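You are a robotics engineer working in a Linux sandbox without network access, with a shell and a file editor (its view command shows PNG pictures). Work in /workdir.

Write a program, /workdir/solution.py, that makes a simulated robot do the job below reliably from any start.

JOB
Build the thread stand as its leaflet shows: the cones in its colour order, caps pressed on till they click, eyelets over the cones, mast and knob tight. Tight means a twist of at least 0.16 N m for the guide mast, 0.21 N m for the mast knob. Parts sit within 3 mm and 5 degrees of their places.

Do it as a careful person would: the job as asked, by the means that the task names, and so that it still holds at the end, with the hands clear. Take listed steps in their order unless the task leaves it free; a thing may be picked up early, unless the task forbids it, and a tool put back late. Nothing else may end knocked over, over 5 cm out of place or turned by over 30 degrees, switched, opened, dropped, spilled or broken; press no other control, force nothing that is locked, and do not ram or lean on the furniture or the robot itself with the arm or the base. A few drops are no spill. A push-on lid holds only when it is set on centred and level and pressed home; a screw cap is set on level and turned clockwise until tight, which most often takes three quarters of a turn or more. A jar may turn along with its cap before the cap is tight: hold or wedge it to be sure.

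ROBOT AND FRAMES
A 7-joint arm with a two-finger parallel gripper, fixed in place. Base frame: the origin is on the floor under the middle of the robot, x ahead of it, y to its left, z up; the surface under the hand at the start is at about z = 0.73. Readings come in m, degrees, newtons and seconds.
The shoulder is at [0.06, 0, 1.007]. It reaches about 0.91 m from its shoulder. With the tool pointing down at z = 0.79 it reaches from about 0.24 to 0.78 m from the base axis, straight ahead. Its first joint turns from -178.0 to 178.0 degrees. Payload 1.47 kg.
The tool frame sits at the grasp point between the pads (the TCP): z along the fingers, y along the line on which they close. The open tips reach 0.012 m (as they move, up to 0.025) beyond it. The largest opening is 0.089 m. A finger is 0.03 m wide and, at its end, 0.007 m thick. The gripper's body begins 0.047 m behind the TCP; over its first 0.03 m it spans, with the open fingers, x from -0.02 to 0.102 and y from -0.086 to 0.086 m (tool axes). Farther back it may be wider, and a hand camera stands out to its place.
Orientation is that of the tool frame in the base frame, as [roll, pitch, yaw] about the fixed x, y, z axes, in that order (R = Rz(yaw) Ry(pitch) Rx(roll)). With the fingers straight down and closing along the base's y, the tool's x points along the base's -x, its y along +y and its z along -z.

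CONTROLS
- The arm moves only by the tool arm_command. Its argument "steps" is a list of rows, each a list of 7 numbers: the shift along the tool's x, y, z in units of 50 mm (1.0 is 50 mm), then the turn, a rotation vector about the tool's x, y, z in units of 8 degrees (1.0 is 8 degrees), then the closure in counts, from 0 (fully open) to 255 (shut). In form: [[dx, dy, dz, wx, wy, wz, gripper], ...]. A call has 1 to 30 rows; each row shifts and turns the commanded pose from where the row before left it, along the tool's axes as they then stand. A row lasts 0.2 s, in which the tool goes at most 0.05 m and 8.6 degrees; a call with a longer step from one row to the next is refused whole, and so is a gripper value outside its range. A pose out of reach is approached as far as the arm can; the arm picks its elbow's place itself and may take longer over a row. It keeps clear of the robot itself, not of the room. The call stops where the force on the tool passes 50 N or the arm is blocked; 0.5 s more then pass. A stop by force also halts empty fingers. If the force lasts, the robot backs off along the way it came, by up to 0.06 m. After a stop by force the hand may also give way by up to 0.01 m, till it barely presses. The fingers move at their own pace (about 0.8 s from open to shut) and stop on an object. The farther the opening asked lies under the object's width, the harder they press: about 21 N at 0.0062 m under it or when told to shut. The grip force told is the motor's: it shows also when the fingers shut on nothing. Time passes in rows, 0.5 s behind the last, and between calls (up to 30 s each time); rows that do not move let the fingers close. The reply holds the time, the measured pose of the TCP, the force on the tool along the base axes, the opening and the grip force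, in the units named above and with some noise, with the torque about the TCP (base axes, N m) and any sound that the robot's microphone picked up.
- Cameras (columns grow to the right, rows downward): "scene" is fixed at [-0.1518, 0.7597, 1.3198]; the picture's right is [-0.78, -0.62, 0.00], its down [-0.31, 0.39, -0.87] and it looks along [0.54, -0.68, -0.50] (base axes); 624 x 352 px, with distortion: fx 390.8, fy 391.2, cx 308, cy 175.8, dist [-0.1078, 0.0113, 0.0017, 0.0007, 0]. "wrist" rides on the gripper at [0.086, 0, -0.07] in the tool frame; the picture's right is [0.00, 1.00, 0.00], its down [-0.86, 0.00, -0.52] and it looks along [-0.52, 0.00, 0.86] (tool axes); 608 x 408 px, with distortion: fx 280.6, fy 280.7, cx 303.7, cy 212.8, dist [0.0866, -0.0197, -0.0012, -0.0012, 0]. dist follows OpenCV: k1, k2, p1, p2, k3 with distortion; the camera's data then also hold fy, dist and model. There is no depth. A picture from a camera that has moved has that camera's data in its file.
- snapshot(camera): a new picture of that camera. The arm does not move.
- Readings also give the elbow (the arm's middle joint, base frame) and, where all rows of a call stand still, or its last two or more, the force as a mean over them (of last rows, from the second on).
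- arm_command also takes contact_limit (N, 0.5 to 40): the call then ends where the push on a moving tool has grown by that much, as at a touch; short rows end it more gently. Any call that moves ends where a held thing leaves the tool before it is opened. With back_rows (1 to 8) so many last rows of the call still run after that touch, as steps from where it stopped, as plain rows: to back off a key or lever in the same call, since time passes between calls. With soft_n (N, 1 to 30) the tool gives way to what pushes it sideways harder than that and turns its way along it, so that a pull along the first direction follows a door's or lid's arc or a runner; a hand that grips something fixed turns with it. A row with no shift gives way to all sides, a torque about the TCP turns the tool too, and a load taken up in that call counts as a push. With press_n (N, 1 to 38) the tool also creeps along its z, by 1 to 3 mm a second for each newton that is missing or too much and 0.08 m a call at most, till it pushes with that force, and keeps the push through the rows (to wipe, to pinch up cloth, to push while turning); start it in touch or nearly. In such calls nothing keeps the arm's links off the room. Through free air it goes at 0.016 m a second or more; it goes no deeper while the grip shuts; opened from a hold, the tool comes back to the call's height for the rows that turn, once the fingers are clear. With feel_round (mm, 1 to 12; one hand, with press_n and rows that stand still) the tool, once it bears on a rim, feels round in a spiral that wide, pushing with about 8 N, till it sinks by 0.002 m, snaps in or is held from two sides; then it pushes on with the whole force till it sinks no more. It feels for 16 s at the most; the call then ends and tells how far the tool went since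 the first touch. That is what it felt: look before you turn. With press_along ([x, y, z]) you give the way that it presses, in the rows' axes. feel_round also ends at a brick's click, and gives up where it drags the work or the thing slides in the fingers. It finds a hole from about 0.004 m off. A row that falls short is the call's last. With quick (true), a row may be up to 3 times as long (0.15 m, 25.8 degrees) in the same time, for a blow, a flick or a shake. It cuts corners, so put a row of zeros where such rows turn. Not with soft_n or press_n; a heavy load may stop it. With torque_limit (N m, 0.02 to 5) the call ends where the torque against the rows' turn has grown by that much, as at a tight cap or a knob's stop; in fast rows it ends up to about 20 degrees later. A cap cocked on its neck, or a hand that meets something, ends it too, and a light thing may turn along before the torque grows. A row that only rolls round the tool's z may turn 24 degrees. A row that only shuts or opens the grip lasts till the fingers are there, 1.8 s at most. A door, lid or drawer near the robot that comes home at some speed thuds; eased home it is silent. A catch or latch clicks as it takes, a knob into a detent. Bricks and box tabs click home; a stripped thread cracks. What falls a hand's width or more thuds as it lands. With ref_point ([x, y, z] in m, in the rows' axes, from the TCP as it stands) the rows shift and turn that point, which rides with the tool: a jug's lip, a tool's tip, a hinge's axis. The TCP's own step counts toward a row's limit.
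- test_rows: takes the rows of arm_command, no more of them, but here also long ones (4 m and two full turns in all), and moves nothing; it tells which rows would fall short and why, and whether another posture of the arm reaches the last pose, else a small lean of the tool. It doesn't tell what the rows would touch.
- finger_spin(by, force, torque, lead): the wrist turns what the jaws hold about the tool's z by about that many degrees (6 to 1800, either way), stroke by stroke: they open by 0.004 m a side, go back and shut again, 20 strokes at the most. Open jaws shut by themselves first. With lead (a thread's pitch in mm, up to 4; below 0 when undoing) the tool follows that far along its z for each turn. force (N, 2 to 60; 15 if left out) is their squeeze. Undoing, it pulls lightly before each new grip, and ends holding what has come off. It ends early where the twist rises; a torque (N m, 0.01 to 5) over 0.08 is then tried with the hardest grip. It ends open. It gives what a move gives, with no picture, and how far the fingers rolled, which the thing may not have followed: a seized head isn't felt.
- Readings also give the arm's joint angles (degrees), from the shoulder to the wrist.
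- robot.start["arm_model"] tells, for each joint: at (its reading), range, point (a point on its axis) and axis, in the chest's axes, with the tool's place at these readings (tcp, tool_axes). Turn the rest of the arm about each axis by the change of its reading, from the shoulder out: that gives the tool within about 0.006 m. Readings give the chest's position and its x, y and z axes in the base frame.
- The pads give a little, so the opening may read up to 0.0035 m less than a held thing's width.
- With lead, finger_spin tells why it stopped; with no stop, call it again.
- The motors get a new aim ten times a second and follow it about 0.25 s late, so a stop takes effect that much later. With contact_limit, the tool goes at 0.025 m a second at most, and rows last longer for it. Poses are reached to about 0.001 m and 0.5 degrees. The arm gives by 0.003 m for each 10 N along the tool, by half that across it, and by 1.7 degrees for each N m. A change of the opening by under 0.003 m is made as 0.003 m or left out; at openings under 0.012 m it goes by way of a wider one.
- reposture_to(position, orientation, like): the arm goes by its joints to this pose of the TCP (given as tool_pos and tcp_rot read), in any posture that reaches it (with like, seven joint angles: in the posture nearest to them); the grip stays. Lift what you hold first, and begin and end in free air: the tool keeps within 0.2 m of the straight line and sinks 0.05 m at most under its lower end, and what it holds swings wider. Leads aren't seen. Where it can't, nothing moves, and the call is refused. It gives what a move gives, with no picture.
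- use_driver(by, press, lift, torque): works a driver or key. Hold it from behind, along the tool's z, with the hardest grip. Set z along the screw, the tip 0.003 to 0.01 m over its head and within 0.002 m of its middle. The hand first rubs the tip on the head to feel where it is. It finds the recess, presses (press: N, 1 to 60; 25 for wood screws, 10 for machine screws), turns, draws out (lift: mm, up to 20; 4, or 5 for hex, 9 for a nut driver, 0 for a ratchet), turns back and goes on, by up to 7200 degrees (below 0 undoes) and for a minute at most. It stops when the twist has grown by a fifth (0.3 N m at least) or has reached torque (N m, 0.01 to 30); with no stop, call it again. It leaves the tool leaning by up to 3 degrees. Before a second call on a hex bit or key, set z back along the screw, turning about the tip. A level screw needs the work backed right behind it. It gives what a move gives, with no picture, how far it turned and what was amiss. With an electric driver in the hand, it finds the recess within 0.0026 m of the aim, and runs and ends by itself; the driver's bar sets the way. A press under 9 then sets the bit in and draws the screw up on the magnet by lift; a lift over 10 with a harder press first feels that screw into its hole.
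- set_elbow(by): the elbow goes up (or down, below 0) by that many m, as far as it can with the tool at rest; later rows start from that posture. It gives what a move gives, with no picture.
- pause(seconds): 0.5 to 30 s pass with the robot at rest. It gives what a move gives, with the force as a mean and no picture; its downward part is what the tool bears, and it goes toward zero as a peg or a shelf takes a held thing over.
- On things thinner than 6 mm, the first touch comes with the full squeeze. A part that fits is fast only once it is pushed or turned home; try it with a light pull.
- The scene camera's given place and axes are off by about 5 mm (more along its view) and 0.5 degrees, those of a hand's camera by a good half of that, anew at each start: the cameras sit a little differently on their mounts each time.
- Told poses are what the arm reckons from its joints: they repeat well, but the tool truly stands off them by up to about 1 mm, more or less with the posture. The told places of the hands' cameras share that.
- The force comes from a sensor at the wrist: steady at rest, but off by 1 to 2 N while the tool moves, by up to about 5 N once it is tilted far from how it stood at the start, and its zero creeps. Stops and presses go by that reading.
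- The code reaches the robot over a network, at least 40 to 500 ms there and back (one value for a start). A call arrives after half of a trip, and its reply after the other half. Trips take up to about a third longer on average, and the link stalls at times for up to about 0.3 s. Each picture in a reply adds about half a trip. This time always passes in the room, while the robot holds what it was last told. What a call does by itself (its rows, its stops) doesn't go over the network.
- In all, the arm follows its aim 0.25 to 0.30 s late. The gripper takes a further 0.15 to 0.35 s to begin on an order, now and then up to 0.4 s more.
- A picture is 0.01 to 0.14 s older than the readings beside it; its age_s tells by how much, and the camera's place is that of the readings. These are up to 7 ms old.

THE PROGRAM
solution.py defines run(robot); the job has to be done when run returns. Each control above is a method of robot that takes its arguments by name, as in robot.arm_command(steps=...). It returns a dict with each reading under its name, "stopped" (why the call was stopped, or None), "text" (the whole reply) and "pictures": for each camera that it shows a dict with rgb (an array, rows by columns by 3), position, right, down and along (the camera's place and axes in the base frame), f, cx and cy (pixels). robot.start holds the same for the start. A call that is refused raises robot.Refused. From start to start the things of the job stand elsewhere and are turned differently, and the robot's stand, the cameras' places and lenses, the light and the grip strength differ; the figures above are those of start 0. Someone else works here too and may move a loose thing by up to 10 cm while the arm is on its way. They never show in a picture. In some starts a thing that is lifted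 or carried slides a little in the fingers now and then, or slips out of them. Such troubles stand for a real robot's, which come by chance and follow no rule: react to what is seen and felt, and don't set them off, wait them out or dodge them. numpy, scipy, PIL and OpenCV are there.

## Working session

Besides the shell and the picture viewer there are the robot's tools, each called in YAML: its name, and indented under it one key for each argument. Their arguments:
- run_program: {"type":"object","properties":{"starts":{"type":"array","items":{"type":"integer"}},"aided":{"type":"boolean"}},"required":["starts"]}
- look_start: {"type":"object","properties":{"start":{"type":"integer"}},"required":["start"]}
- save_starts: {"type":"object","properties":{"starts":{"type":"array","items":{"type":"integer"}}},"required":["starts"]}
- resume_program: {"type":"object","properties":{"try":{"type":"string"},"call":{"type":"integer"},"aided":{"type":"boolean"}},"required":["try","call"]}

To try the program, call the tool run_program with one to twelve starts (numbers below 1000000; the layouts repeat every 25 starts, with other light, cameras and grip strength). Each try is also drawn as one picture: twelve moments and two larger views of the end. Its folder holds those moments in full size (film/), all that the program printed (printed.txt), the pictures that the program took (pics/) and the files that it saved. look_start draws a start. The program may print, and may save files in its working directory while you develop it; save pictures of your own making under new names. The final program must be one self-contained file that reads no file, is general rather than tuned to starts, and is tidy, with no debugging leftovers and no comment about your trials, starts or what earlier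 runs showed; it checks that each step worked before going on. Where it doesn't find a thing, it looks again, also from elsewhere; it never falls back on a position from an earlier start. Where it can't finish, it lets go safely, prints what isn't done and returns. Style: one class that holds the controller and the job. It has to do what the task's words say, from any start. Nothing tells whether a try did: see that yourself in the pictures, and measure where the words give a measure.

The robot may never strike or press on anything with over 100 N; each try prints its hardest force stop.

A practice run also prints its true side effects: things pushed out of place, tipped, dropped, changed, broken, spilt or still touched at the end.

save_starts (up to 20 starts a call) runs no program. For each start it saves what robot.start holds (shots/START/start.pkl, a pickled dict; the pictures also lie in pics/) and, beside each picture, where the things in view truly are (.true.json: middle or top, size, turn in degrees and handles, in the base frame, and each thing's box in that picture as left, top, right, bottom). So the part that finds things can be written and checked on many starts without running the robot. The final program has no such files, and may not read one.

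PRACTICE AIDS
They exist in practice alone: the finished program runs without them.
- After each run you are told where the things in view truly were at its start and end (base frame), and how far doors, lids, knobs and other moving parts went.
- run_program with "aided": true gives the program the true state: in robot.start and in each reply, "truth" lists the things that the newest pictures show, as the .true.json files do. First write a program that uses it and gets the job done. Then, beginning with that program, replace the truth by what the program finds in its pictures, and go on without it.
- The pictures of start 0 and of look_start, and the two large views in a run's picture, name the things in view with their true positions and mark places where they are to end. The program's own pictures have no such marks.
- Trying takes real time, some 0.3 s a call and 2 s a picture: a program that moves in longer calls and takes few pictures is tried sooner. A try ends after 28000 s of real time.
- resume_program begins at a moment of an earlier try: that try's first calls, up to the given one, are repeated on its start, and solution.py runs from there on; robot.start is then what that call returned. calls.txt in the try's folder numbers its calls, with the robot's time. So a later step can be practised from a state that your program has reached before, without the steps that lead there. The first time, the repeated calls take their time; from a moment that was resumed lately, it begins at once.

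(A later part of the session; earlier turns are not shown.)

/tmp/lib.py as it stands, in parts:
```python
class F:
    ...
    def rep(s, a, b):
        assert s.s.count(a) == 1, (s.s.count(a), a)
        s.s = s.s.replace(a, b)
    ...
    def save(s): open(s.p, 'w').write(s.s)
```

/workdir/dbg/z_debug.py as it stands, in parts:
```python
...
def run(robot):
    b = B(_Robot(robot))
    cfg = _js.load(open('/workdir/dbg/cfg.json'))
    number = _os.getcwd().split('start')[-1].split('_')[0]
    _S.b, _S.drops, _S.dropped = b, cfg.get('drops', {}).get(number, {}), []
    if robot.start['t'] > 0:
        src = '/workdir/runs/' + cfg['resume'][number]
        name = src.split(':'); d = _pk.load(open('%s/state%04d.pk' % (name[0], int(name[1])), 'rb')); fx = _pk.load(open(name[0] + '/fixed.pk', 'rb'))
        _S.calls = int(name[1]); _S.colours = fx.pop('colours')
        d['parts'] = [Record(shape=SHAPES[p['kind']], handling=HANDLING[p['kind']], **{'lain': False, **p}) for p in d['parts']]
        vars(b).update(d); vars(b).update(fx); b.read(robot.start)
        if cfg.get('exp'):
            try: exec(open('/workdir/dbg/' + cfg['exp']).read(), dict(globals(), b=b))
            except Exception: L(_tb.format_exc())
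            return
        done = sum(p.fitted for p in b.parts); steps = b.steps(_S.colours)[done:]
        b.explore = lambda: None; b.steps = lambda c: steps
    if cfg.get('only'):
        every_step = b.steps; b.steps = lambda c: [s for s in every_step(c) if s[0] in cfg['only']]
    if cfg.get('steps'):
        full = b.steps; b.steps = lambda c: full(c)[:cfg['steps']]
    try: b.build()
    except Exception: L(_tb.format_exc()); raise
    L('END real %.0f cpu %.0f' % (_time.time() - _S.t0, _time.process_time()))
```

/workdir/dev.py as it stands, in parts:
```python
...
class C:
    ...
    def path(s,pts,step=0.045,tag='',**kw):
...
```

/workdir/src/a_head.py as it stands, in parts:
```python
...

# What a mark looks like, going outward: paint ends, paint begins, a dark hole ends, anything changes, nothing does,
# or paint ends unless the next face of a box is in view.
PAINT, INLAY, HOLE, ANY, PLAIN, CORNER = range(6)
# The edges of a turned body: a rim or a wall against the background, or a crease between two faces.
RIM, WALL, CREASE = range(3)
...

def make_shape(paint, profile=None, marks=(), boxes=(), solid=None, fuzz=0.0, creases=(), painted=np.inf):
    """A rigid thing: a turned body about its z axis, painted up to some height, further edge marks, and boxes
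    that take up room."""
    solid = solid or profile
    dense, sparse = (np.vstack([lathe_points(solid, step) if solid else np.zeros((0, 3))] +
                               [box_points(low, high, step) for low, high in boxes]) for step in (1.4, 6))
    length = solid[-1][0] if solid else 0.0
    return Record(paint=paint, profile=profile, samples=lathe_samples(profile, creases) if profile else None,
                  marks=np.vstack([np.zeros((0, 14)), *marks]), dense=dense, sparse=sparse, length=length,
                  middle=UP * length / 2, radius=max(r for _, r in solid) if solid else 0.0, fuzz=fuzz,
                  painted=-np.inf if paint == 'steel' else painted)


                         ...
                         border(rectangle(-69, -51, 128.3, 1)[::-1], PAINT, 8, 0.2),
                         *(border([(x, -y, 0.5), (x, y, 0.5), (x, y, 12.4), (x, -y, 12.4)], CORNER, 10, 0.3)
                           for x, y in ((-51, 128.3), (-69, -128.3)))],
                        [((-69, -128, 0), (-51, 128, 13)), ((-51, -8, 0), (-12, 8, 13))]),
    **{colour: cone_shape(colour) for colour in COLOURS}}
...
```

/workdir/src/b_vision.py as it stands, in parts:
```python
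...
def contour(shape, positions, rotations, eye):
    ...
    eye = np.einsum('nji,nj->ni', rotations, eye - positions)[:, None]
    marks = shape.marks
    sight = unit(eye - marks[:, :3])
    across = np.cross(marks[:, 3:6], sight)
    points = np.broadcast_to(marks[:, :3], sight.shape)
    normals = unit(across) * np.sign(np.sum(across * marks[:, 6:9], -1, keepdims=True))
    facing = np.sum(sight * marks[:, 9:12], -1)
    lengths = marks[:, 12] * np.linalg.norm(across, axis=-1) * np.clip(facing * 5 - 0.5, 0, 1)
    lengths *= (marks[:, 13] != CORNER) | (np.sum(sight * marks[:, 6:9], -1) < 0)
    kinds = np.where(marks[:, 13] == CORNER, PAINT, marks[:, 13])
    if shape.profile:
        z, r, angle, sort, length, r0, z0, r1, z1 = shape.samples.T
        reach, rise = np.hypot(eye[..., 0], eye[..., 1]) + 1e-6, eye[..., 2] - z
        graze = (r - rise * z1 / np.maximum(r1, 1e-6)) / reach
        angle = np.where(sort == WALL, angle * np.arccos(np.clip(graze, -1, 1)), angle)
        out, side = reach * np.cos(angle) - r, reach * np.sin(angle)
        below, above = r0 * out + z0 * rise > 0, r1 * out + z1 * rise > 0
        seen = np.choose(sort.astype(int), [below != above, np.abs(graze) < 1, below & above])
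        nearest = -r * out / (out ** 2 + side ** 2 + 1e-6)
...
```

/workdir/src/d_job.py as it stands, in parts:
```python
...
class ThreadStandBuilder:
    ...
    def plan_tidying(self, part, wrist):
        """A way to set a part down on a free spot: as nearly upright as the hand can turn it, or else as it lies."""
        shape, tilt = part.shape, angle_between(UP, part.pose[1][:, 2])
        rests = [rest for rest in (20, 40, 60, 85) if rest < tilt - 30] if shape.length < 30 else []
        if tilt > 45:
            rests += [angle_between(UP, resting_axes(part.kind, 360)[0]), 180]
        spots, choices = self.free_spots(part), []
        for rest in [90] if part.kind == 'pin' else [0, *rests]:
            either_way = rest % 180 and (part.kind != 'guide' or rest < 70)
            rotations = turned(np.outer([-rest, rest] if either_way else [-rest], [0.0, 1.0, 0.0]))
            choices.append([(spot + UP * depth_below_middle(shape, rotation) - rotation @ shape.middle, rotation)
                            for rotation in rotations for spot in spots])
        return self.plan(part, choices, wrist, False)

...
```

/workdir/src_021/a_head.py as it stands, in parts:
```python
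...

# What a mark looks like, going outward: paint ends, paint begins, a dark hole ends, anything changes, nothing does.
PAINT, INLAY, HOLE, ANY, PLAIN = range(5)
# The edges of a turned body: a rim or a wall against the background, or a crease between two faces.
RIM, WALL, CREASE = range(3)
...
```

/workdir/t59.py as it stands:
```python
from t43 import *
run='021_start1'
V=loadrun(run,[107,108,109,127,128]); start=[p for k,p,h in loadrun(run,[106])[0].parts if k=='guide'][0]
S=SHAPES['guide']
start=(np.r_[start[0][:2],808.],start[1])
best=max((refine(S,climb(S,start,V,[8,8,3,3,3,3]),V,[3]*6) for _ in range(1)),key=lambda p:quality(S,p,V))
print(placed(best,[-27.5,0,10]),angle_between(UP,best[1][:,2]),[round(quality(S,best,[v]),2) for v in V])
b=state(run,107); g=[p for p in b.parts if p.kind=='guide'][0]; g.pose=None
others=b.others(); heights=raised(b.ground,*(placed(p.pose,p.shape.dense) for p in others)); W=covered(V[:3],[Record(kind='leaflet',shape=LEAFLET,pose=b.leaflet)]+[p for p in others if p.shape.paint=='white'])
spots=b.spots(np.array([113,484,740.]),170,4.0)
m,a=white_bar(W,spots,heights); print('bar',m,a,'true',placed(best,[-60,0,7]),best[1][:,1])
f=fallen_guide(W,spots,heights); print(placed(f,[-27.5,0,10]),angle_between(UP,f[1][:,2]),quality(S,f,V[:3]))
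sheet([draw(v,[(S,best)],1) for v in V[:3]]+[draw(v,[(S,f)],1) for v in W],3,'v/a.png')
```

View /workdir/v/a.png

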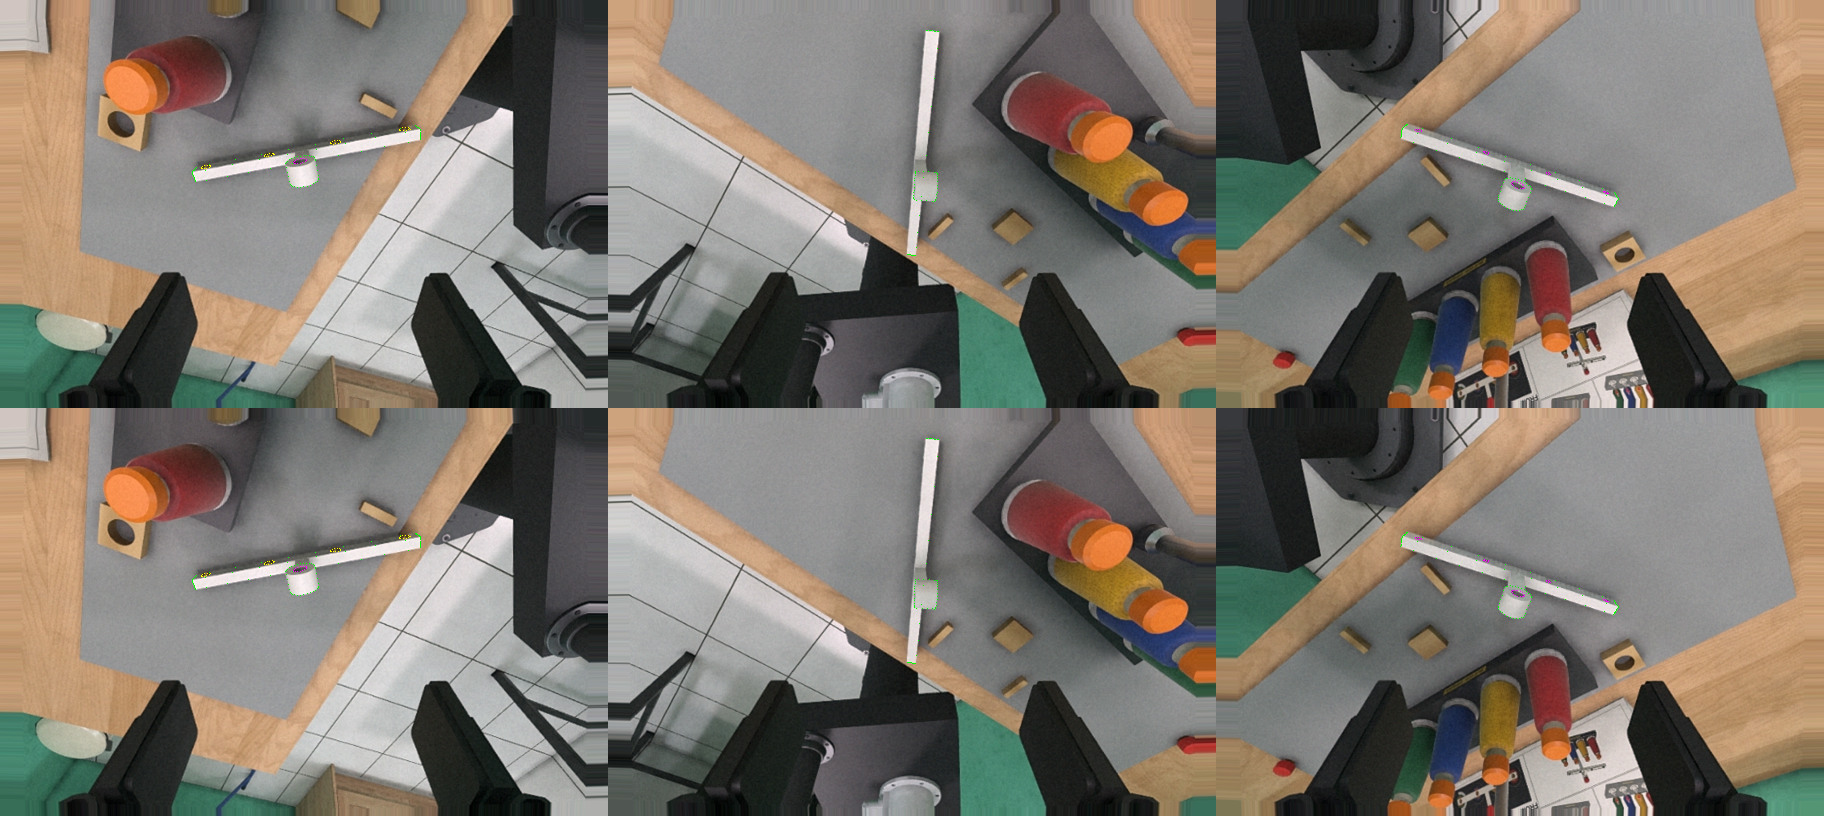

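```bash
cd /workdir && cat > /tmp/p3.py <<'E'
import sys; sys.path.insert(0,'/workdir/dbg')
from lib import F
f=F('/workdir/src/a_head.py')
f.rep("""# What a mark looks like, going outward: paint ends, paint begins, a dark hole ends, anything changes, nothing does,
# or paint ends unless the next face of a box is in view.
PAINT, INLAY, HOLE, ANY, PLAIN, CORNER = range(6)
""","""# What a mark looks like, going outward: paint ends, paint begins, a dark hole ends, anything changes, nothing does.
PAINT, INLAY, HOLE, ANY, PLAIN = range(5)
""")
f.rep("CORNER, 10, 0.3)","PAINT, 10, 0.35)")
f.rep("""[((-69, -128, 0), (-51, 128, 13)), ((-51, -8, 0), (-12, 8, 13))]),""","""[((-69, -128, 0), (-51, 128, 13)), ((-51, -8, 0), (-12, 8, 13))], shaded=True),""")
f.rep('''creases=(), painted=np.inf):
    """A rigid thing: a turned body about its z axis, painted up to some height, further edge marks, and boxes
    that take up room."""
''','''creases=(), painted=np.inf, shaded=False):
    """A rigid thing: a turned body about its z axis, painted up to some height, further edge marks, and boxes
    that take up room. If it is shaded, marks show only on the faces that point up."""
''')
f.rep("painted=-np.inf if paint == 'steel' else painted)","painted=-np.inf if paint == 'steel' else painted, shaded=shaded)")
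f.save()
f=F('/workdir/src/b_vision.py')
f.rep("""    lengths *= (marks[:, 13] != CORNER) | (np.sum(sight * marks[:, 6:9], -1) < 0)
    kinds = np.where(marks[:, 13] == CORNER, PAINT, marks[:, 13])
""","""    if shape.shaded:
        lengths *= np.clip(2 * rotations[:, 2] @ marks[:, 9:12].T - 0.3, 0, 1)
    kinds = marks[:, 13]
""")
f.save()
f=F('/workdir/src/d_job.py')
f.rep("(20, 40, 60, 85)","(20, 40, 55, 65, 85)")
f.save()
E
python3 /tmp/p3.py && ./mk.sh && python3 t59.py && python3 t58.py && timeout 500 python3 t53.py 020 | cut -c1-110
```

```text
2064 solution.py
[125.61 480.14 781.16] 90.34109382728973 [0.8, 0.76, 0.93, 0.85, 0.85]
bar [122.18 480.47 755.7 ] [ 0.18  0.98 -0.01] true [122.47 480.71 748.68] [-0.18 -0.98 -0.  ]
[121.63 480.9  781.25] 82.64789861845149 0.891634406183297
guide [125. 480. 809.] tilt 83 q0.89 (array([-0.9,  0.3, 28.5]), 90)
   guide [125. 480. 809.] tilt 82 q0.85 (array([-0.7,  0.1, 28.8]), 90)
   guide [125. 480. 809.] tilt 83 q0.82 (array([-1. ,  0.2, 29.5]), 90)
guide [126. 480. 809.] tilt 90 q0.88 (array([-0.2,  0.2, 29.1]), 90)
   guide [125. 480. 810.] tilt 90 q0.85 (array([-0.5,  0.1, 29.7]), 90)
   guide [126. 480. 809.] tilt 90 q0.85 (array([-0.3,  0.1, 29.4]), 90)
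guide [125. 480. 809.] tilt 83 q0.88 (array([-1.3,  0.2, 28.6]), 90)
   guide [125. 480. 809.] tilt 82 q0.84 (array([-1. ,  0.1, 29.1]), 90)
   guide [125. 480. 810.] tilt 83 q0.82 (array([-1.1,  0.2, 29.6]), 90)
guide [125. 480. 809.] tilt 83 q0.83 (array([-1.5,  0. , 28.9]), 90)
   guide [125. 480. 809.] tilt 82 q0.84 (array([-1. ,  0.1, 29.1]), 90)
   guide [125. 480. 809.] tilt 83 q0.82 (array([-1.1,  0.2, 29.5]), 90)
start0 19 q [0.97] tilt 0 (0, array([ 0.5,  0.8, -0.1])) cpu 7.1
start1 19 q [0.75] tilt 27 (27, array([0.6, 0.2, 0.5])) cpu 6.5
start2 19 q [0.96] tilt 11 (11, array([0.3, 1.3, 0.5])) cpu 6.4
start2 32 q [0.97] tilt 1 (0, array([-0.3,  0.7,  0.7])) cpu 6.6
start2 42 q [0.93] tilt 15 (16, array([0.2, 1.2, 0.5])) cpu 6.5
start3 19 q [0.92] tilt 5 (5, array([-0.2, -0. ,  0.8])) cpu 6.2
start3 28 q [0.94] tilt 1 (0, array([-0.1, -0.2,  0.4])) cpu 6.4
start3 36 q [0.89] tilt 22 (22, array([-0.3,  0.1,  0.6])) cpu 6.7
start4 19 q [0.97] tilt 1 (0, array([0.1, 0.8, 0.3])) cpu 6.7
start4 26 q [0.81] tilt 21 (21, array([0. , 0.6, 0.1])) cpu 6.8
start5 19 q [0.93] tilt 160 (159, array([-0.5,  1.5,  1.1])) cpu 7.0
start6 19 q [0.96] tilt 179 (180, array([-1.6, -1. ,  0.9])) cpu 6.4
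start6 29 q [0.97] tilt 175 (176, array([-0.8, -0.9,  2.3])) cpu 6.7
start6 83 q [0.96] tilt 175 (175, array([-1.6, -1. ,  1.6])) cpu 6.7
start7 19 q [0.97] tilt 1 (0, array([-0.9,  0.3,  0.4])) cpu 6.4
start8 19 q [0.74] tilt 32 (32, array([ 0.3, -0.7,  0.7])) cpu 6.6
start9 19 q [0.94] tilt 159 (158, array([0.5, 0.3, 1.7])) cpu 6.6
start10 21 q [0.74] tilt 31 (31, array([0.5, 0.7, 0.9])) cpu 6.6
start11 19 q [0.97] tilt 0 (0, array([-0.6,  0.2, -0.1])) cpu 6.6
```

```bash
cd /workdir && wc -l src/*.py && cat dbg/cfg.json && cat src/d_job.py
```

```text
   256 src/a_head.py
   583 src/b_vision.py
   119 src/c_arm.py
   990 src/d_job.py
  1948 total
{"resume": {"4": "021_start4:258"}, "exp": "e3.py"}


# ---------------------------------------------------------------- the controller and the job

# Where the base is looked for: the arm's swing from where it starts, and the camera's bearing against the arm.
GLANCES = ((0, 270), (0, 180), (0, 90), (12, 60), (12, 300), (-12, 300), (-12, 60), (0, 120), (0, 240))
# Where the survey looks, in the base's frame: x, y, the camera's bearing, the hand's lean.
SURVEY = ((-80, -20, -90, 0), (-60, -170, -90, 10), (37, -300, 180, 15), (37, 0, 180, 15), (37, 300, 180, 15),
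          (-60, 200, 90, 10))
SEARCH_ORDER = (*COLOURS, 'cap', 'knob', 'guide', 'mast', 'seat', 'pin')
BEARINGS = np.arange(0, 360, 10.0)
# Ways to take a part, from the safest down: the hand's clearance, how much wider than the part it opens, the least
# bite, and how far off centre and askew the grip may be.
ROOMY = Record(clearance=4, spare=17, bite=2, offsets=[0.0], rolls=[0.0])
NARROW = altered(ROOMY, clearance=2, spare=10)
CRAMPED = Record(clearance=1, spare=8, bite=-1, offsets=[0.0, -10, 10], rolls=[0.0, -13, 13])
WORKSPACE = 630.0  # The hand stays this near the base to either side: a wall may stand at the table's end.


class ThreadStandBuilder:
    """Moves the arm, keeps a model of the table, and builds the stand. A step that goes wrong raises RuntimeError."""

    def __init__(self, robot):
        self.robot = robot
        self.troubles = RuntimeError, robot.Refused
        model = robot.start['arm_model']
        chest = np.array(robot.start['chest position']) * 1000, np.array(robot.start['chest axes']).T
        self.arm = Record(at=np.array(model['at']), ranges=np.array(model['range']),
                          points=placed(chest, np.array(model['point']) * 1000),
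                          axes=unit(np.array(model['axis']) @ chest[1].T),
                          tool=compose(chest, (np.array(model['tcp']) * 1000, np.array(model['tool_axes']).T)))
        self.read(robot.start)
        self.closure = 0
        self.clicked = self.catches = False
        self.mount = np.zeros(3), np.eye(3)
        self.base = self.leaflet = self.mat = self.held = None
        self.floor = self.ground = np.full(MAP_SIZE, TABLE_Z + 280, np.float32)
        self.parts = [Record(kind=kind, shape=SHAPES[kind], handling=HANDLING[kind], pose=None, fitted=False, lain=False)
                      for kind in SEARCH_ORDER for _ in range(4 if kind in ('cap', 'seat', 'pin') else 1)]
        self.stands = []
        self.surveys = self.refusals = 0
        self.missed = []
        self.failed_picks = []
        self.first_views = []

    # ------------------------------------------------------------ moving

    def read(self, reply):
        rotation = Rotation.from_euler('xyz', reply['tcp_rot'], degrees=True).as_matrix()
        self.tool = np.array(reply['tool_pos']) * 1000, rotation
        self.force = np.array(reply.get('mean force', reply['contact_force']))
        self.opening = reply['opening'] * 1000
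        self.joints = np.array(reply['joint angles'])
        self.stopped = reply['stopped'] or ''
        self.report = reply['text']

    def send(self, steps, **limits):
        """Runs rows of (shift, turn) in the tool's axes. Tells whether one of the limits ended them."""
        rows = [[*(np.asarray(step, float) / [50, 50, 50, 8, 8, 8]).tolist(), self.closure] for step in steps]
        for first in range(0, len(rows), 30):
            self.read(self.robot.arm_command(steps=rows[first:first + 30], **limits))
            self.clicked |= 'snap' in self.report
            if self.stopped:
                break
        if self.held and (self.opening < 4 or 'left the tool' in self.stopped):
            part, self.held = self.held, None
            part.pose = compose(self.tool, part.grasp)
            raise RuntimeError(f'the {part.kind} slipped out of the fingers')
        if self.stopped and not limits:
            raise RuntimeError(f'the arm was stopped: {self.stopped}')
        return bool(self.stopped)

    def set_opening(self, opening):
        self.closure = int(np.clip(round((88.9 - opening) / 0.349), 0, 255))

    def grip(self, opening):
        self.set_opening(opening)
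        self.send([np.zeros(6)])

    def shift(self, vector, step=10.0, **limits):
        count = int(np.linalg.norm(vector) / step) + 1
        return self.send([np.r_[vector @ self.tool[1] / count, 0, 0, 0]] * count, **limits)

    def wrist(self):
        """The camera's bearing against the azimuth, counted as the last joint has it."""
        joint = 180 - self.joints[6]
        return joint + wrapped(wrist_of(*self.tool) - joint)

    def route(self, goal):
        """The arc round the robot from the tool to a pose, as rows of polar poses."""
        start, end = to_polar(*self.tool), to_polar(*goal)
        start[3] = self.wrist()
        if abs(wrapped(end[3] - start[3])) < 8:
            end[3] = start[3] + wrapped(end[3] - start[3])
        return np.linspace(start, end, 70)

    def follow(self, route, step, **limits):
        """Goes along a route, easing in and out."""
        def steps(rows):
            positions, rotations = from_polar(rows)
            return np.c_[np.einsum('ni,nij->nj', np.diff(positions, axis=0), rotations[:-1]),
                         rotation_vector(rotations[:-1].transpose(0, 2, 1) @ rotations[1:])]

        way = np.r_[0, np.cumsum((np.linalg.norm(steps(route).reshape(-1, 2, 3), axis=2) / [step, 7.5]).max(1) + 1e-6)]
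        count = int(way[-1]) + 1
        marks = np.cumsum(np.r_[0, 0.5, np.ones(count - 1), 0.5] if count > 1 else [0, 1]) / count * way[-1]
        return self.send(steps(np.transpose([np.interp(marks, way, column) for column in route.T])), **limits)

    def glide(self, goal, step=25.0, **limits):
        return self.follow(self.route(goal), step, **limits)

    def clear_route(self, goal):
        """The lowest route that passes over everything and is within reach. It may begin and end above the poses."""
        widest = max(self.opening, 88.9 - 0.349 * self.closure)
        points = np.vstack([hand_points(widest), box_points((-15, -widest / 2, 23), (15, widest / 2, 24), 8)])
        if self.held:
            points = np.vstack([points, placed(self.held.grasp, self.held.shape.sparse)])
        heights, options = widened(np.maximum(self.heights(), self.base[0][2] + 5), 14), []
        for bow in (0, -50, -100, -160, 50):
            route = self.route(goal)
            route[:, 0] += bow * np.sin(np.linspace(0, np.pi, len(route)))
            positions, rotations = from_polar(route)
            need = route[:, 2] + lift_needed(positions, rotations, points, heights, 16)
            way = np.r_[0, np.cumsum(np.linalg.norm(np.diff(positions + rotations @ CAMERA, axis=0), axis=1))]
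            route[:, 2] = (need - 1.5 * (np.abs(way - way[:, None]) - 20).clip(0)).max(1)
            short = ~solve_arm(self.arm, *from_polar(route[::4]))[2] | (route[::4, 0] < 270)
            options.append((route[:, 2].mean() + route[:, 2].max() + abs(bow) / 3 + 30 * short.sum(), route))
        return min(options, key=lambda option: option[0])[1]

    def is_over(self, pose):
        """Whether the hand has only to go up or down to reach a pose, but for a little."""
        return (np.linalg.norm((self.tool[0] - pose[0])[:2]) < 10 and np.sum(self.tool[1] * pose[1]) > 2.85 and
                abs(np.ptp(self.route(pose)[:, 3])) < 90)

    def travel(self, goal):
        """Goes up as far as the things on the way ask, across, and down to a pose."""
        for _ in range(4):
            if not self.is_over(goal):
                route = self.clear_route(goal)
                if route[0, 2] > self.tool[0][2] + 3:
                    self.shift(UP * (route[0, 2] - self.tool[0][2]), 30)
                    route += np.outer(np.linspace(1, 0, len(route)) ** 4, self.route(goal)[0] - route[0])
                self.follow(route, 40)
            if self.is_over(goal):
                if np.linalg.norm(self.tool[0] - goal[0]) > 2 or np.sum(self.tool[1] * goal[1]) < 2.999:
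                    self.glide(goal)
                return
        raise RuntimeError('the arm fell short of a pose')

    def unwind(self):
        """Brings the elbow back over the arm, high above the table."""
        self.shift(UP * max(1090 - self.tool[0][2], 0), 30)
        azimuth = to_polar(*self.tool)[1]
        wrist = np.clip(self.wrist(), 70, 290)
        position = SHOULDER + 450 * level_axes([azimuth])[0] + 1100 * UP
        self.read(self.robot.reposture_to(position=(position / 1000).tolist(),
                                          orientation=[180.0, 0.0, float(wrapped(azimuth + wrist + 180))],
                                          like=[float(azimuth), 0, 0, 100, 0, 80, float(180 - wrist)]))

    # ------------------------------------------------------------ room and reach

    def others(self, part=None):
        """The parts whose poses are known, but for this one and the one in the hand."""
        return [other for other in self.parts if other.pose and other is not part and other is not self.held]

    def heights(self, without=None):
        """The height map of all that stands on the table."""
        return raised(self.ground, *(placed(part.pose, part.shape.dense) for part in self.others(without)))

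    def rate(self, positions, rotations, opening, maps):
        """For tool poses: how much higher the hand has to be, and a cost that is infinite out of reach."""
        points = hand_points(opening)
        margins = np.clip((fingertip(opening) - points[:, 2]) / 8, 2, 7)
        lifts = lift_needed(positions, rotations, points, maps.near, margins)
        positions = positions + lifts[:, None] * UP
        world = positions[:, None] + points @ rotations.transpose(0, 2, 1)
        index = cells(world)
        crowding = sum(np.sqrt((wide[index] + 1 > world[..., 2]).sum(1)) * weight
                       for wide, weight in zip(maps.wide, (1.0, 0.4)))
        joints, places, reached = solve_arm(self.arm, positions, rotations)
        forearm = places[:, 3:4] + np.linspace(0, 1, 12)[:, None] * (places[:, 4:5] - places[:, 3:4])
        reached &= (forearm[..., 2] - 65 > maps.arm[cells(forearm)]).all(1)
        reached &= np.linalg.norm((world - SHOULDER)[..., :2], axis=-1).min(1) > 125
        reached &= np.abs((world - self.base[0]) @ self.base[1][:, 1]).max(1) < WORKSPACE
        strain = ((np.abs(joints[:, 6]) - 140).clip(0) / 5 + (35 - joints[:, 5]).clip(0) / 5 +
                  (62 - joints[:, 3]).clip(0) / 3)
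        return lifts, np.where(reached, crowding + strain, np.inf)

    def maps(self, heights, others=None, reach=4):
        """Height maps widened for the hand's least and its comfortable clearance, and for the forearm's."""
        others = heights if others is None else others
        return Record(near=widened(heights, reach), wide=[widened(others, 8), widened(others, 14)],
                      arm=cv2.dilate(heights, np.ones((55, 55), np.uint8)))

    def upright_at(self, point, opening):
        """The best pose with the fingers straight down and the TCP over this point."""
        positions, rotations = np.tile(point, (len(BEARINGS), 1)), tool_axes(BEARINGS, 0.0)
        lifts, costs = self.rate(positions, rotations, opening, self.maps(self.heights()))
        return point, rotations[np.argmin(costs + lifts + np.abs(wrist_of(positions, rotations) - self.wrist()) / 90)]

    # ------------------------------------------------------------ looking

    def snap(self):
        return make_view(self.robot.snapshot(camera='wrist')['pictures']['wrist'], self.tool, self.opening, self.mount)

    def look_at(self, point, distance, bearing, lean=0.0, subject=None):
        """Takes a picture of a point, as nearly from the wanted side as room and reach allow."""
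        turns, tips = (grid.ravel() for grid in np.meshgrid(np.arange(-180, 180, 15.0), [0, 15, -15, 30, -30]))
        rotations = tool_axes(bearing + turns, lean + tips)
        eyes = point - rotations @ unit(np.array([-0.36, 0, 1])) * distance
        positions = eyes - rotations @ CAMERA
        heights = self.heights(subject)
        lifts, costs = self.rate(positions, rotations, 89, self.maps(self.heights() + 16, reach=14))
        sight = point + np.linspace(0.12, 0.9, 60)[:, None] * (eyes + lifts[:, None] * UP - point)[:, None]
        hidden = (widened(heights, 8)[cells(sight)] > sight[..., 2]).any(1)
        costs += np.abs(turns) / 15 + np.abs(tips) / 8 + lifts / 12 + 8 * hidden
        best = np.argmin(costs)
        if np.isinf(costs[best]):
            return self.look_at(point + unit((SHOULDER - point) * [1, 1, 0]) * 60, distance, bearing, lean, subject)
        self.set_opening(89)
        self.travel((positions[best] + UP * lifts[best], rotations[best]))
        return self.snap()

    def look_round(self, point, distance, count, subject=None):
        """Pictures of a point from several sides, beginning at the side that the wrist is nearest to."""
        wrists = np.linspace(75, 285, 3)[:count]
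        wrists = wrists if self.wrist() < 180 else 360 - wrists
        return [self.look_at(point, distance, heading(point - SHOULDER) + wrist, 0, subject) for wrist in wrists]

    def find_base(self):
        """Looks round from where the hand is, since the room beyond the table is not known."""
        view = make_view(self.robot.start['pictures']['wrist'], self.tool, self.opening, self.mount)
        self.unwind()
        azimuth = to_polar(*self.tool)[1]
        for swing, wrist in GLANCES:
            self.base = match_base([view])
            if self.base:
                return
            self.glide([axis[0] for axis in from_polar(np.array([[460, azimuth + swing, 1090, wrist, 0, 0]]))], 40)
            view = self.snap()
        raise RuntimeError('the base is not in sight')

    def survey(self):
        """Pictures of the whole table, from other sides each time."""
        bearing = heading(self.base[1][:, 0]) + (0, 30, -30)[self.surveys % 3]
        self.surveys += 1
        places = SURVEY if self.wrist() > 180 else SURVEY[::-1]
        return [self.look_at(placed(self.base, (x, y, -BASE_THICKNESS)), 430, bearing + turn, lean)
                for x, y, turn, lean in places]

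    def calibrate(self, views, rise):
        """Fits the camera's mount and the base's pose to the base's holes; its height may be off by about rise."""
        self.base, self.mount = refine(BASE, self.base, views, [20, 20, rise, 0.01, 0.01, 5], mount=self.mount,
                                       reaches=(8, 6, 4, 3, 2, 1.5, 1.5))
        if quality(BASE, self.base, views) < 0.8:
            raise RuntimeError('the holes of the base do not agree between the pictures')

    def chart(self):
        """Draws the height maps of what parts can lie on, and of all that stays where it is."""
< truncated lines 267-685 >
...     self.glide(lifted(place, 15 + plan.lift), 10, contact_limit=3)
        self.glide(lifted(place, plan.lift if plan.lift > 1 else -3), 2.5, contact_limit=3)
        self.release()
        self.shift(UP * 30, 8)

    # ------------------------------------------------------------ fitting parts

    def aim(self, part, goal, view):
        """Where the axis is on which a part goes, by the picture from above it."""
        if part.kind in ('mast', 'pin'):
            base = refine(BASE, self.base, [view], [1, 1, 0.1, 0.01, 0.01, 0.05])
            return placed(compose(base, inverse(self.base)), goal[0])
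        if part.kind in COLOURS:
            return goal[0]
        shape = {'seat': SHAPES['pin'], 'cap': PIN_END}.get(part.kind, SHAPES['mast'])
        foot, sway = (HANDLING['mast'].home, 0.05) if shape is SHAPES['mast'] else (HANDLING['pin'].home, 0.3)
        seen = covered([view], [other for other in self.parts if other.kind == 'guide' and other.fitted] +
                       [altered(part, pose=compose(self.tool, part.grasp))])
        pose = refine(shape, (np.r_[goal[0][:2], self.base[0][2] + foot], np.eye(3)), seen,
                      [0.6, 0.6, 0.2, sway, sway, 0.01], reaches=(2.5, 1.5, 1.5))
        return placed(pose, UP * shape.length) if quality(shape, pose, seen) > 0.55 else goal[0]

    def foot(self):
        """Where the held part's foot is, with its height counted from the base's top."""
        return placed(self.tool, self.held.grasp[0]) - UP * self.base[0][2]

    def enter(self, axis, lowest):
        """Pecks with the held part round an axis until it goes on, down to the height lowest at most.
        Tells whether it did."""
        handling = self.held.handling
        offsets = np.stack(np.meshgrid(*[np.arange(-3, 3.1, 0.2)] * 2), -1)
        spread = np.sum(offsets ** 2, -1)
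        odds = np.exp(-spread / 0.8) + 0.03 * np.exp(-spread / 5)
        for _ in range(12):
            target = axis[:2] + offsets.reshape(-1, 2)[cv2.GaussianBlur(odds, (0, 0), 1.7).argmax()]
            for _ in range(3):
                miss = target - self.foot()[:2]
                if np.linalg.norm(miss) > 0.7:
                    self.shift(np.r_[miss, 0], contact_limit=6)
            way = np.r_[(target - self.foot()[:2]) / 2, handling.rim - 3 - self.foot()[2]]
            self.shift(way, 2, contact_limit=handling.push)
            if not self.stopped:
                self.shift(UP * (lowest - self.foot()[2]), 4, contact_limit=handling.push)
            if not self.stopped and lowest < handling.home:
                raise RuntimeError(f'the {self.held.kind} met nothing at its place')
            if self.is_on():
                return True
            if self.foot()[2] > handling.rim + 2 or self.foot()[2] < handling.rim - 4.5:
                self.check_hold(self.snap())
                if self.is_on() or self.foot()[2] > handling.rim + handling.guide_in + 6:
                    return self.is_on()
            odds *= 1 - 0.9 * np.exp(-(np.sum((axis[:2] + offsets - self.foot()[:2]) ** 2, -1) / 0.3) ** 2)
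            self.shift(UP * (3 + np.clip(handling.rim - self.foot()[2], 0, 4)))
        return False

    def is_on(self):
        return self.foot()[2] < self.held.handling.entered

    def run_down(self, part, most):
        """Turns the gripped part clockwise, stroke by stroke, until it is snug or has turned so far."""
        self.held, axis, width = None, part.pose[0], part.handling.holds[0].width
        while True:
            count = int(min(self.wrist() - 35, most) / 24)
            most -= 24 * count
            if self.send([(0, 0, THREAD_PITCH / 15, 0, 0, 24)] * count, torque_limit=0.12) or most < 24:
                return
            self.grip(width + 10)
            self.send([(0, 0, 0, 0, 0, -24)] * int((335 - self.wrist()) / 24))
            self.glide((np.r_[axis[:2], self.tool[0][2]], tool_axes(heading(-self.tool[1][:, 0]), 0.0)))
            self.grip(0)
            if self.opening < width - 5:
                raise RuntimeError(f'the {part.kind} came off')

    def tighten(self, part):
        self.run_down(part, 3000)
        for twist in TWISTS[part.kind]:
            self.read(self.robot.finger_spin(by=120, force=20, torque=twist, lead=THREAD_PITCH))
            self.set_opening(part.handling.holds[0].width + 14)
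            if 'rose to the t' in self.report:
                return
        raise RuntimeError(f'the {part.kind} did not get tight')

    def square_guide(self, within):
        """Swings the guide by an end of its bar until the eyelets are over the cones."""
        goal = compose(self.base, (STUD + UP * HANDLING['guide'].home, np.eye(3)))
        for _ in range(4):
            view = self.look_at(placed(goal, (-60, 0, 13)), 230, heading(goal[1][:, 0]) + 180)
            swing = wrapped(heading(self.measure_guide(goal, [view])[1][:, 0]) - heading(goal[1][:, 0]))
            if abs(swing) < within:
                return
            ends = np.array([(-60, y, fingertip(18) + 4) for y in (100, 100, -100, -100)])
            rotations = tool_axes(heading(goal[1][:, 0]) + np.array([90.0, -90, 90, -90]), 0.0)
            best = np.argmin(sum(self.rate(placed(goal, ends), rotations, 45, self.maps(self.heights()))))
            way = [(goal[0] + turn @ goal[1] @ ends[best], turn @ rotations[best])
                   for turn in turned(np.outer(np.linspace(swing, 0, int(abs(swing) / 6) + 2), UP))]
            self.set_opening(45)
            self.travel(lifted(way[0], 30))
            if not self.glide(way[0], 5, contact_limit=3):
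                self.grip(0)
                for pose in way[1:]:
                    self.glide(pose, 4, contact_limit=8)
                self.grip(40)
            self.shift(UP * 30, 10)
        if abs(swing) > 2.5:
            raise RuntimeError('the guide does not stay over the cones')

    def screw_knob(self, knob, free_turn):
        """Runs the knob down till the guide lies level but is still free, squares the guide, and tightens."""
        self.run_down(knob, free_turn)
        gripped = self.tool
        self.grip(45)
        self.shift(UP * 40, 12)
        self.square_guide(0.7)
        above = np.r_[knob.pose[0][:2], gripped[0][2]], tool_axes(to_polar(*gripped)[1] + 270, 0.0)
        self.set_opening(46)
        self.travel(lifted(above, 30))
        self.glide(above, 5, contact_limit=4)
        self.grip(0)
        self.tighten(knob)
        self.shift(UP * 40, 12)
        self.square_guide(1.0)

    def press(self, most):
        """Pushes straight down in small steps till a click, and eases off again."""
        start, rest = self.tool[0], self.force
        for _ in range(12):
            if self.clicked or (self.force - rest)[2] > most or self.tool[0][2] < start[2] - 5:
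                break
            self.shift(np.r_[(start - self.tool[0])[:2], -1.5], 1)
        self.shift(np.r_[(start - self.tool[0])[:2] - 0.15 * (self.force - rest)[:2], 0.3 * (self.force - rest)[2]], 3)

    def press_on(self, cap):
        if not self.clicked:
            self.press(21)
        self.release()
        if not self.clicked:
            self.shift(UP * 30)
            self.grip(0)
            self.travel(self.upright_at(cap.pose[0] + UP * (cap.shape.length + fingertip(0) + 18), 0))
            if self.shift(-UP * 26, 2.5, contact_limit=3):
                self.press(36)
        if not self.clicked:
            raise RuntimeError('a cap did not click')

    def put_on(self, part, plan, goal):
        """Brings the held part onto its counterpart."""
        handling, level = part.handling, self.base[0][2]
        clear = handling.rim + handling.guide_in
        for _ in range(2):
            view = self.hover_over(lifted(plan.place, clear - handling.home), handling.hover - handling.guide_in)
            self.check_hold(view)
            axis = self.aim(part, goal, view)
            if part.kind == 'pin':
                self.glide(self.upright_hold(plan, np.r_[axis[:2], level + 20]), 5, contact_limit=3)
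                self.check_hold(self.snap())
            self.glide(self.upright_hold(plan, np.r_[axis[:2], level + clear + 6]), 5, contact_limit=3)
            self.clicked = False
            if self.enter(axis, handling.home + plan.lift if plan.lift > 1.5 else handling.home - 12):
                return
            self.shift(UP * max(clear + 20 - self.foot()[2], 45), 5)
        self.refusals += 1
        raise RuntimeError(f'the {part.kind} would not go on')

    # ------------------------------------------------------------ the job

    def fetch(self, part, goal):
        """Lifts a loose part and returns the plan for fitting it. If there is none, it only sets the part down in a
        better position."""
        plan = self.approach(part, goal)
        if not plan:
            print(f'There is no way to take the {part.kind} as it lies.')
            self.parts.sort(key=lambda other: other is part)
            return None
        self.take(part, plan)
        self.shift(UP * 30, 8)
        if plan.fitting:
            return plan
        self.set_down(plan)
        self.recover(part, placed(part.pose, part.shape.middle), goal)
        return None

    def fit(self, part, goal):
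        """One go at fitting a part. Tells whether it is done."""
        off, way_on = part.pose[0] - goal[0], part.handling.rim - part.handling.home
        begun = np.linalg.norm(off[:2]) < 3 and off[2] < way_on and part.pose[1][2, 2] > 0.99
        if begun and off[2] < 2.5 and part.kind not in ('cap', *TWISTS):
            part.pose, part.fitted = goal, True
            return True
        plan = self.plan_fitting(part, goal, self.wrist()) if begun else self.fetch(part, goal)
        if not plan:
            return False
        if begun:
            self.take(part, plan)
            self.shift(-UP * (off[2] + 2), 3, contact_limit=6)
        else:
            self.put_on(part, plan, goal)
        part.pose = compose(self.tool, part.grasp)
        if part.kind == 'knob':
            self.screw_knob(part, 0 if begun else KNOB_FREE_TURN)
        elif part.kind == 'mast':
            self.tighten(part)
        elif part.kind == 'cap':
            self.press_on(part)
        else:
            self.release()
        part.pose = goal
        self.shift(UP * 45, 12)
        part.fitted = self.sits(part, goal, [self.snap()]) or self.sits(part, goal, self.look_at_place(part, goal))
        if not part.fitted:
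            raise RuntimeError(f'the {part.kind} does not sit at its place')
        return True

    def try_cap(self, cap, goal):
        """One go at feeling for the catch of a bare pin with a cap, which is put back. Tells whether it is done."""
        plan = self.fetch(cap, goal)
        if not plan:
            return False
        self.put_on(cap, altered(plan, lift=4), goal)
        self.shift(-UP * 8, 1, contact_limit=3)
        over_pin = self.foot()[2]
        self.shift(UP * 16, 4)
        self.shift(self.tool[1][:, 1] * 7)
        self.shift(-UP * 8, 1, contact_limit=3)
        self.catches = self.foot()[2] - over_pin < CATCH_DEPTH
        self.shift(UP * 20)
        self.let_go()
        return True

    def sits(self, part, goal, views):
        pose = self.find_on_counterpart(part, goal, views, 0.6)
        return bool(pose) and np.abs(pose[0] - goal[0]).max() < 3

    def let_go(self):
        """Puts back what the hand still holds, and lifts the open hand clear."""
        try:
            if self.held:
                back = compose(self.held.taken_at, inverse(self.held.grasp))
                self.travel(lifted(back, 40))
                self.glide(lifted(back, -3), 3, contact_limit=3)
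        except self.troubles as trouble:
            print(f'A part could not be put back, as {trouble}.')
            if self.held:
                self.shift(-UP * 300, 4, contact_limit=3)
        if self.held:
            self.release()
        else:
            self.grip(self.opening + 14)
        self.shift(UP * 40, 10, contact_limit=20)

    def persist(self, action, kind, place):
        """Does an action with a part of a kind at a place on the base, trying again and looking for the part as need
        be. Returns the part."""
        self.failed_picks, self.clicked, self.refusals, troubled = [], False, 0, False
        part = self.next_part(kind)
        for _ in range(12):
            try:
                if troubled:
                    self.let_go()
                if abs(self.joints[2]) > 40:
                    self.unwind()
                if troubled:
                    self.follow_board()
                goal = compose(self.base, (place + UP * HANDLING[kind].home, np.eye(3)))
                if troubled or not part.pose:
                    self.recover(part, placed(part.pose, part.shape.middle) if part.pose else goal[0], goal)
                part, troubled = part if part.pose and troubled else self.next_part(kind), False
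                if part.pose and action(part, goal):
                    return part
            except self.troubles as trouble:
                print(f'Trying again, as {trouble}.')
                troubled = True
            if self.refusals > 3:
                break
        raise RuntimeError(f'the {kind} could not be fitted')

    def step(self, kind, place):
        """Fits a part. The ends of a pin look alike, but only its top catches a cap, so one that has lain is tried."""
        for _ in range(4):
            part = self.persist(self.fit, kind, place)
            if kind != 'pin' or not part.lain:
                return
            self.persist(self.try_cap, 'cap', place)
            if self.catches:
                return
            print('A pin is upside down and has to be turned over.')
            part.pose, part.fitted = end_for_end(part.shape, part.pose), False
            self.parts.sort(key=lambda other: other is not part)
        raise RuntimeError('a pin does not catch a cap either way up')

    def next_part(self, kind):
        loose = [part for part in self.parts if part.kind == kind and not part.fitted]
        return min(loose, key=lambda part: not part.pose)

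    def steps(self, colours):
        return [('mast', STUD), *((kind, hole) for kind in ('pin', 'seat') for hole in HOLES), *zip(colours, HOLES),
                *(('cap', hole) for hole in HOLES), ('guide', STUD), ('knob', STUD)]

    def build(self):
        try:
            for kind, place in self.steps(self.explore()):
                self.step(kind, place)
            print('The thread stand is built.')
        except self.troubles as trouble:
            print(f'Stopped, as {trouble}. Not fitted:', ', '.join(part.kind for part in self.parts if not part.fitted))
        try:
            self.let_go()
            self.shift(UP * max(1080 - self.tool[0][2], 0), 30)
        except self.troubles as trouble:
            print(f'The hand is not clear, as {trouble}.')


def run(robot):
    ThreadStandBuilder(robot).build()
```

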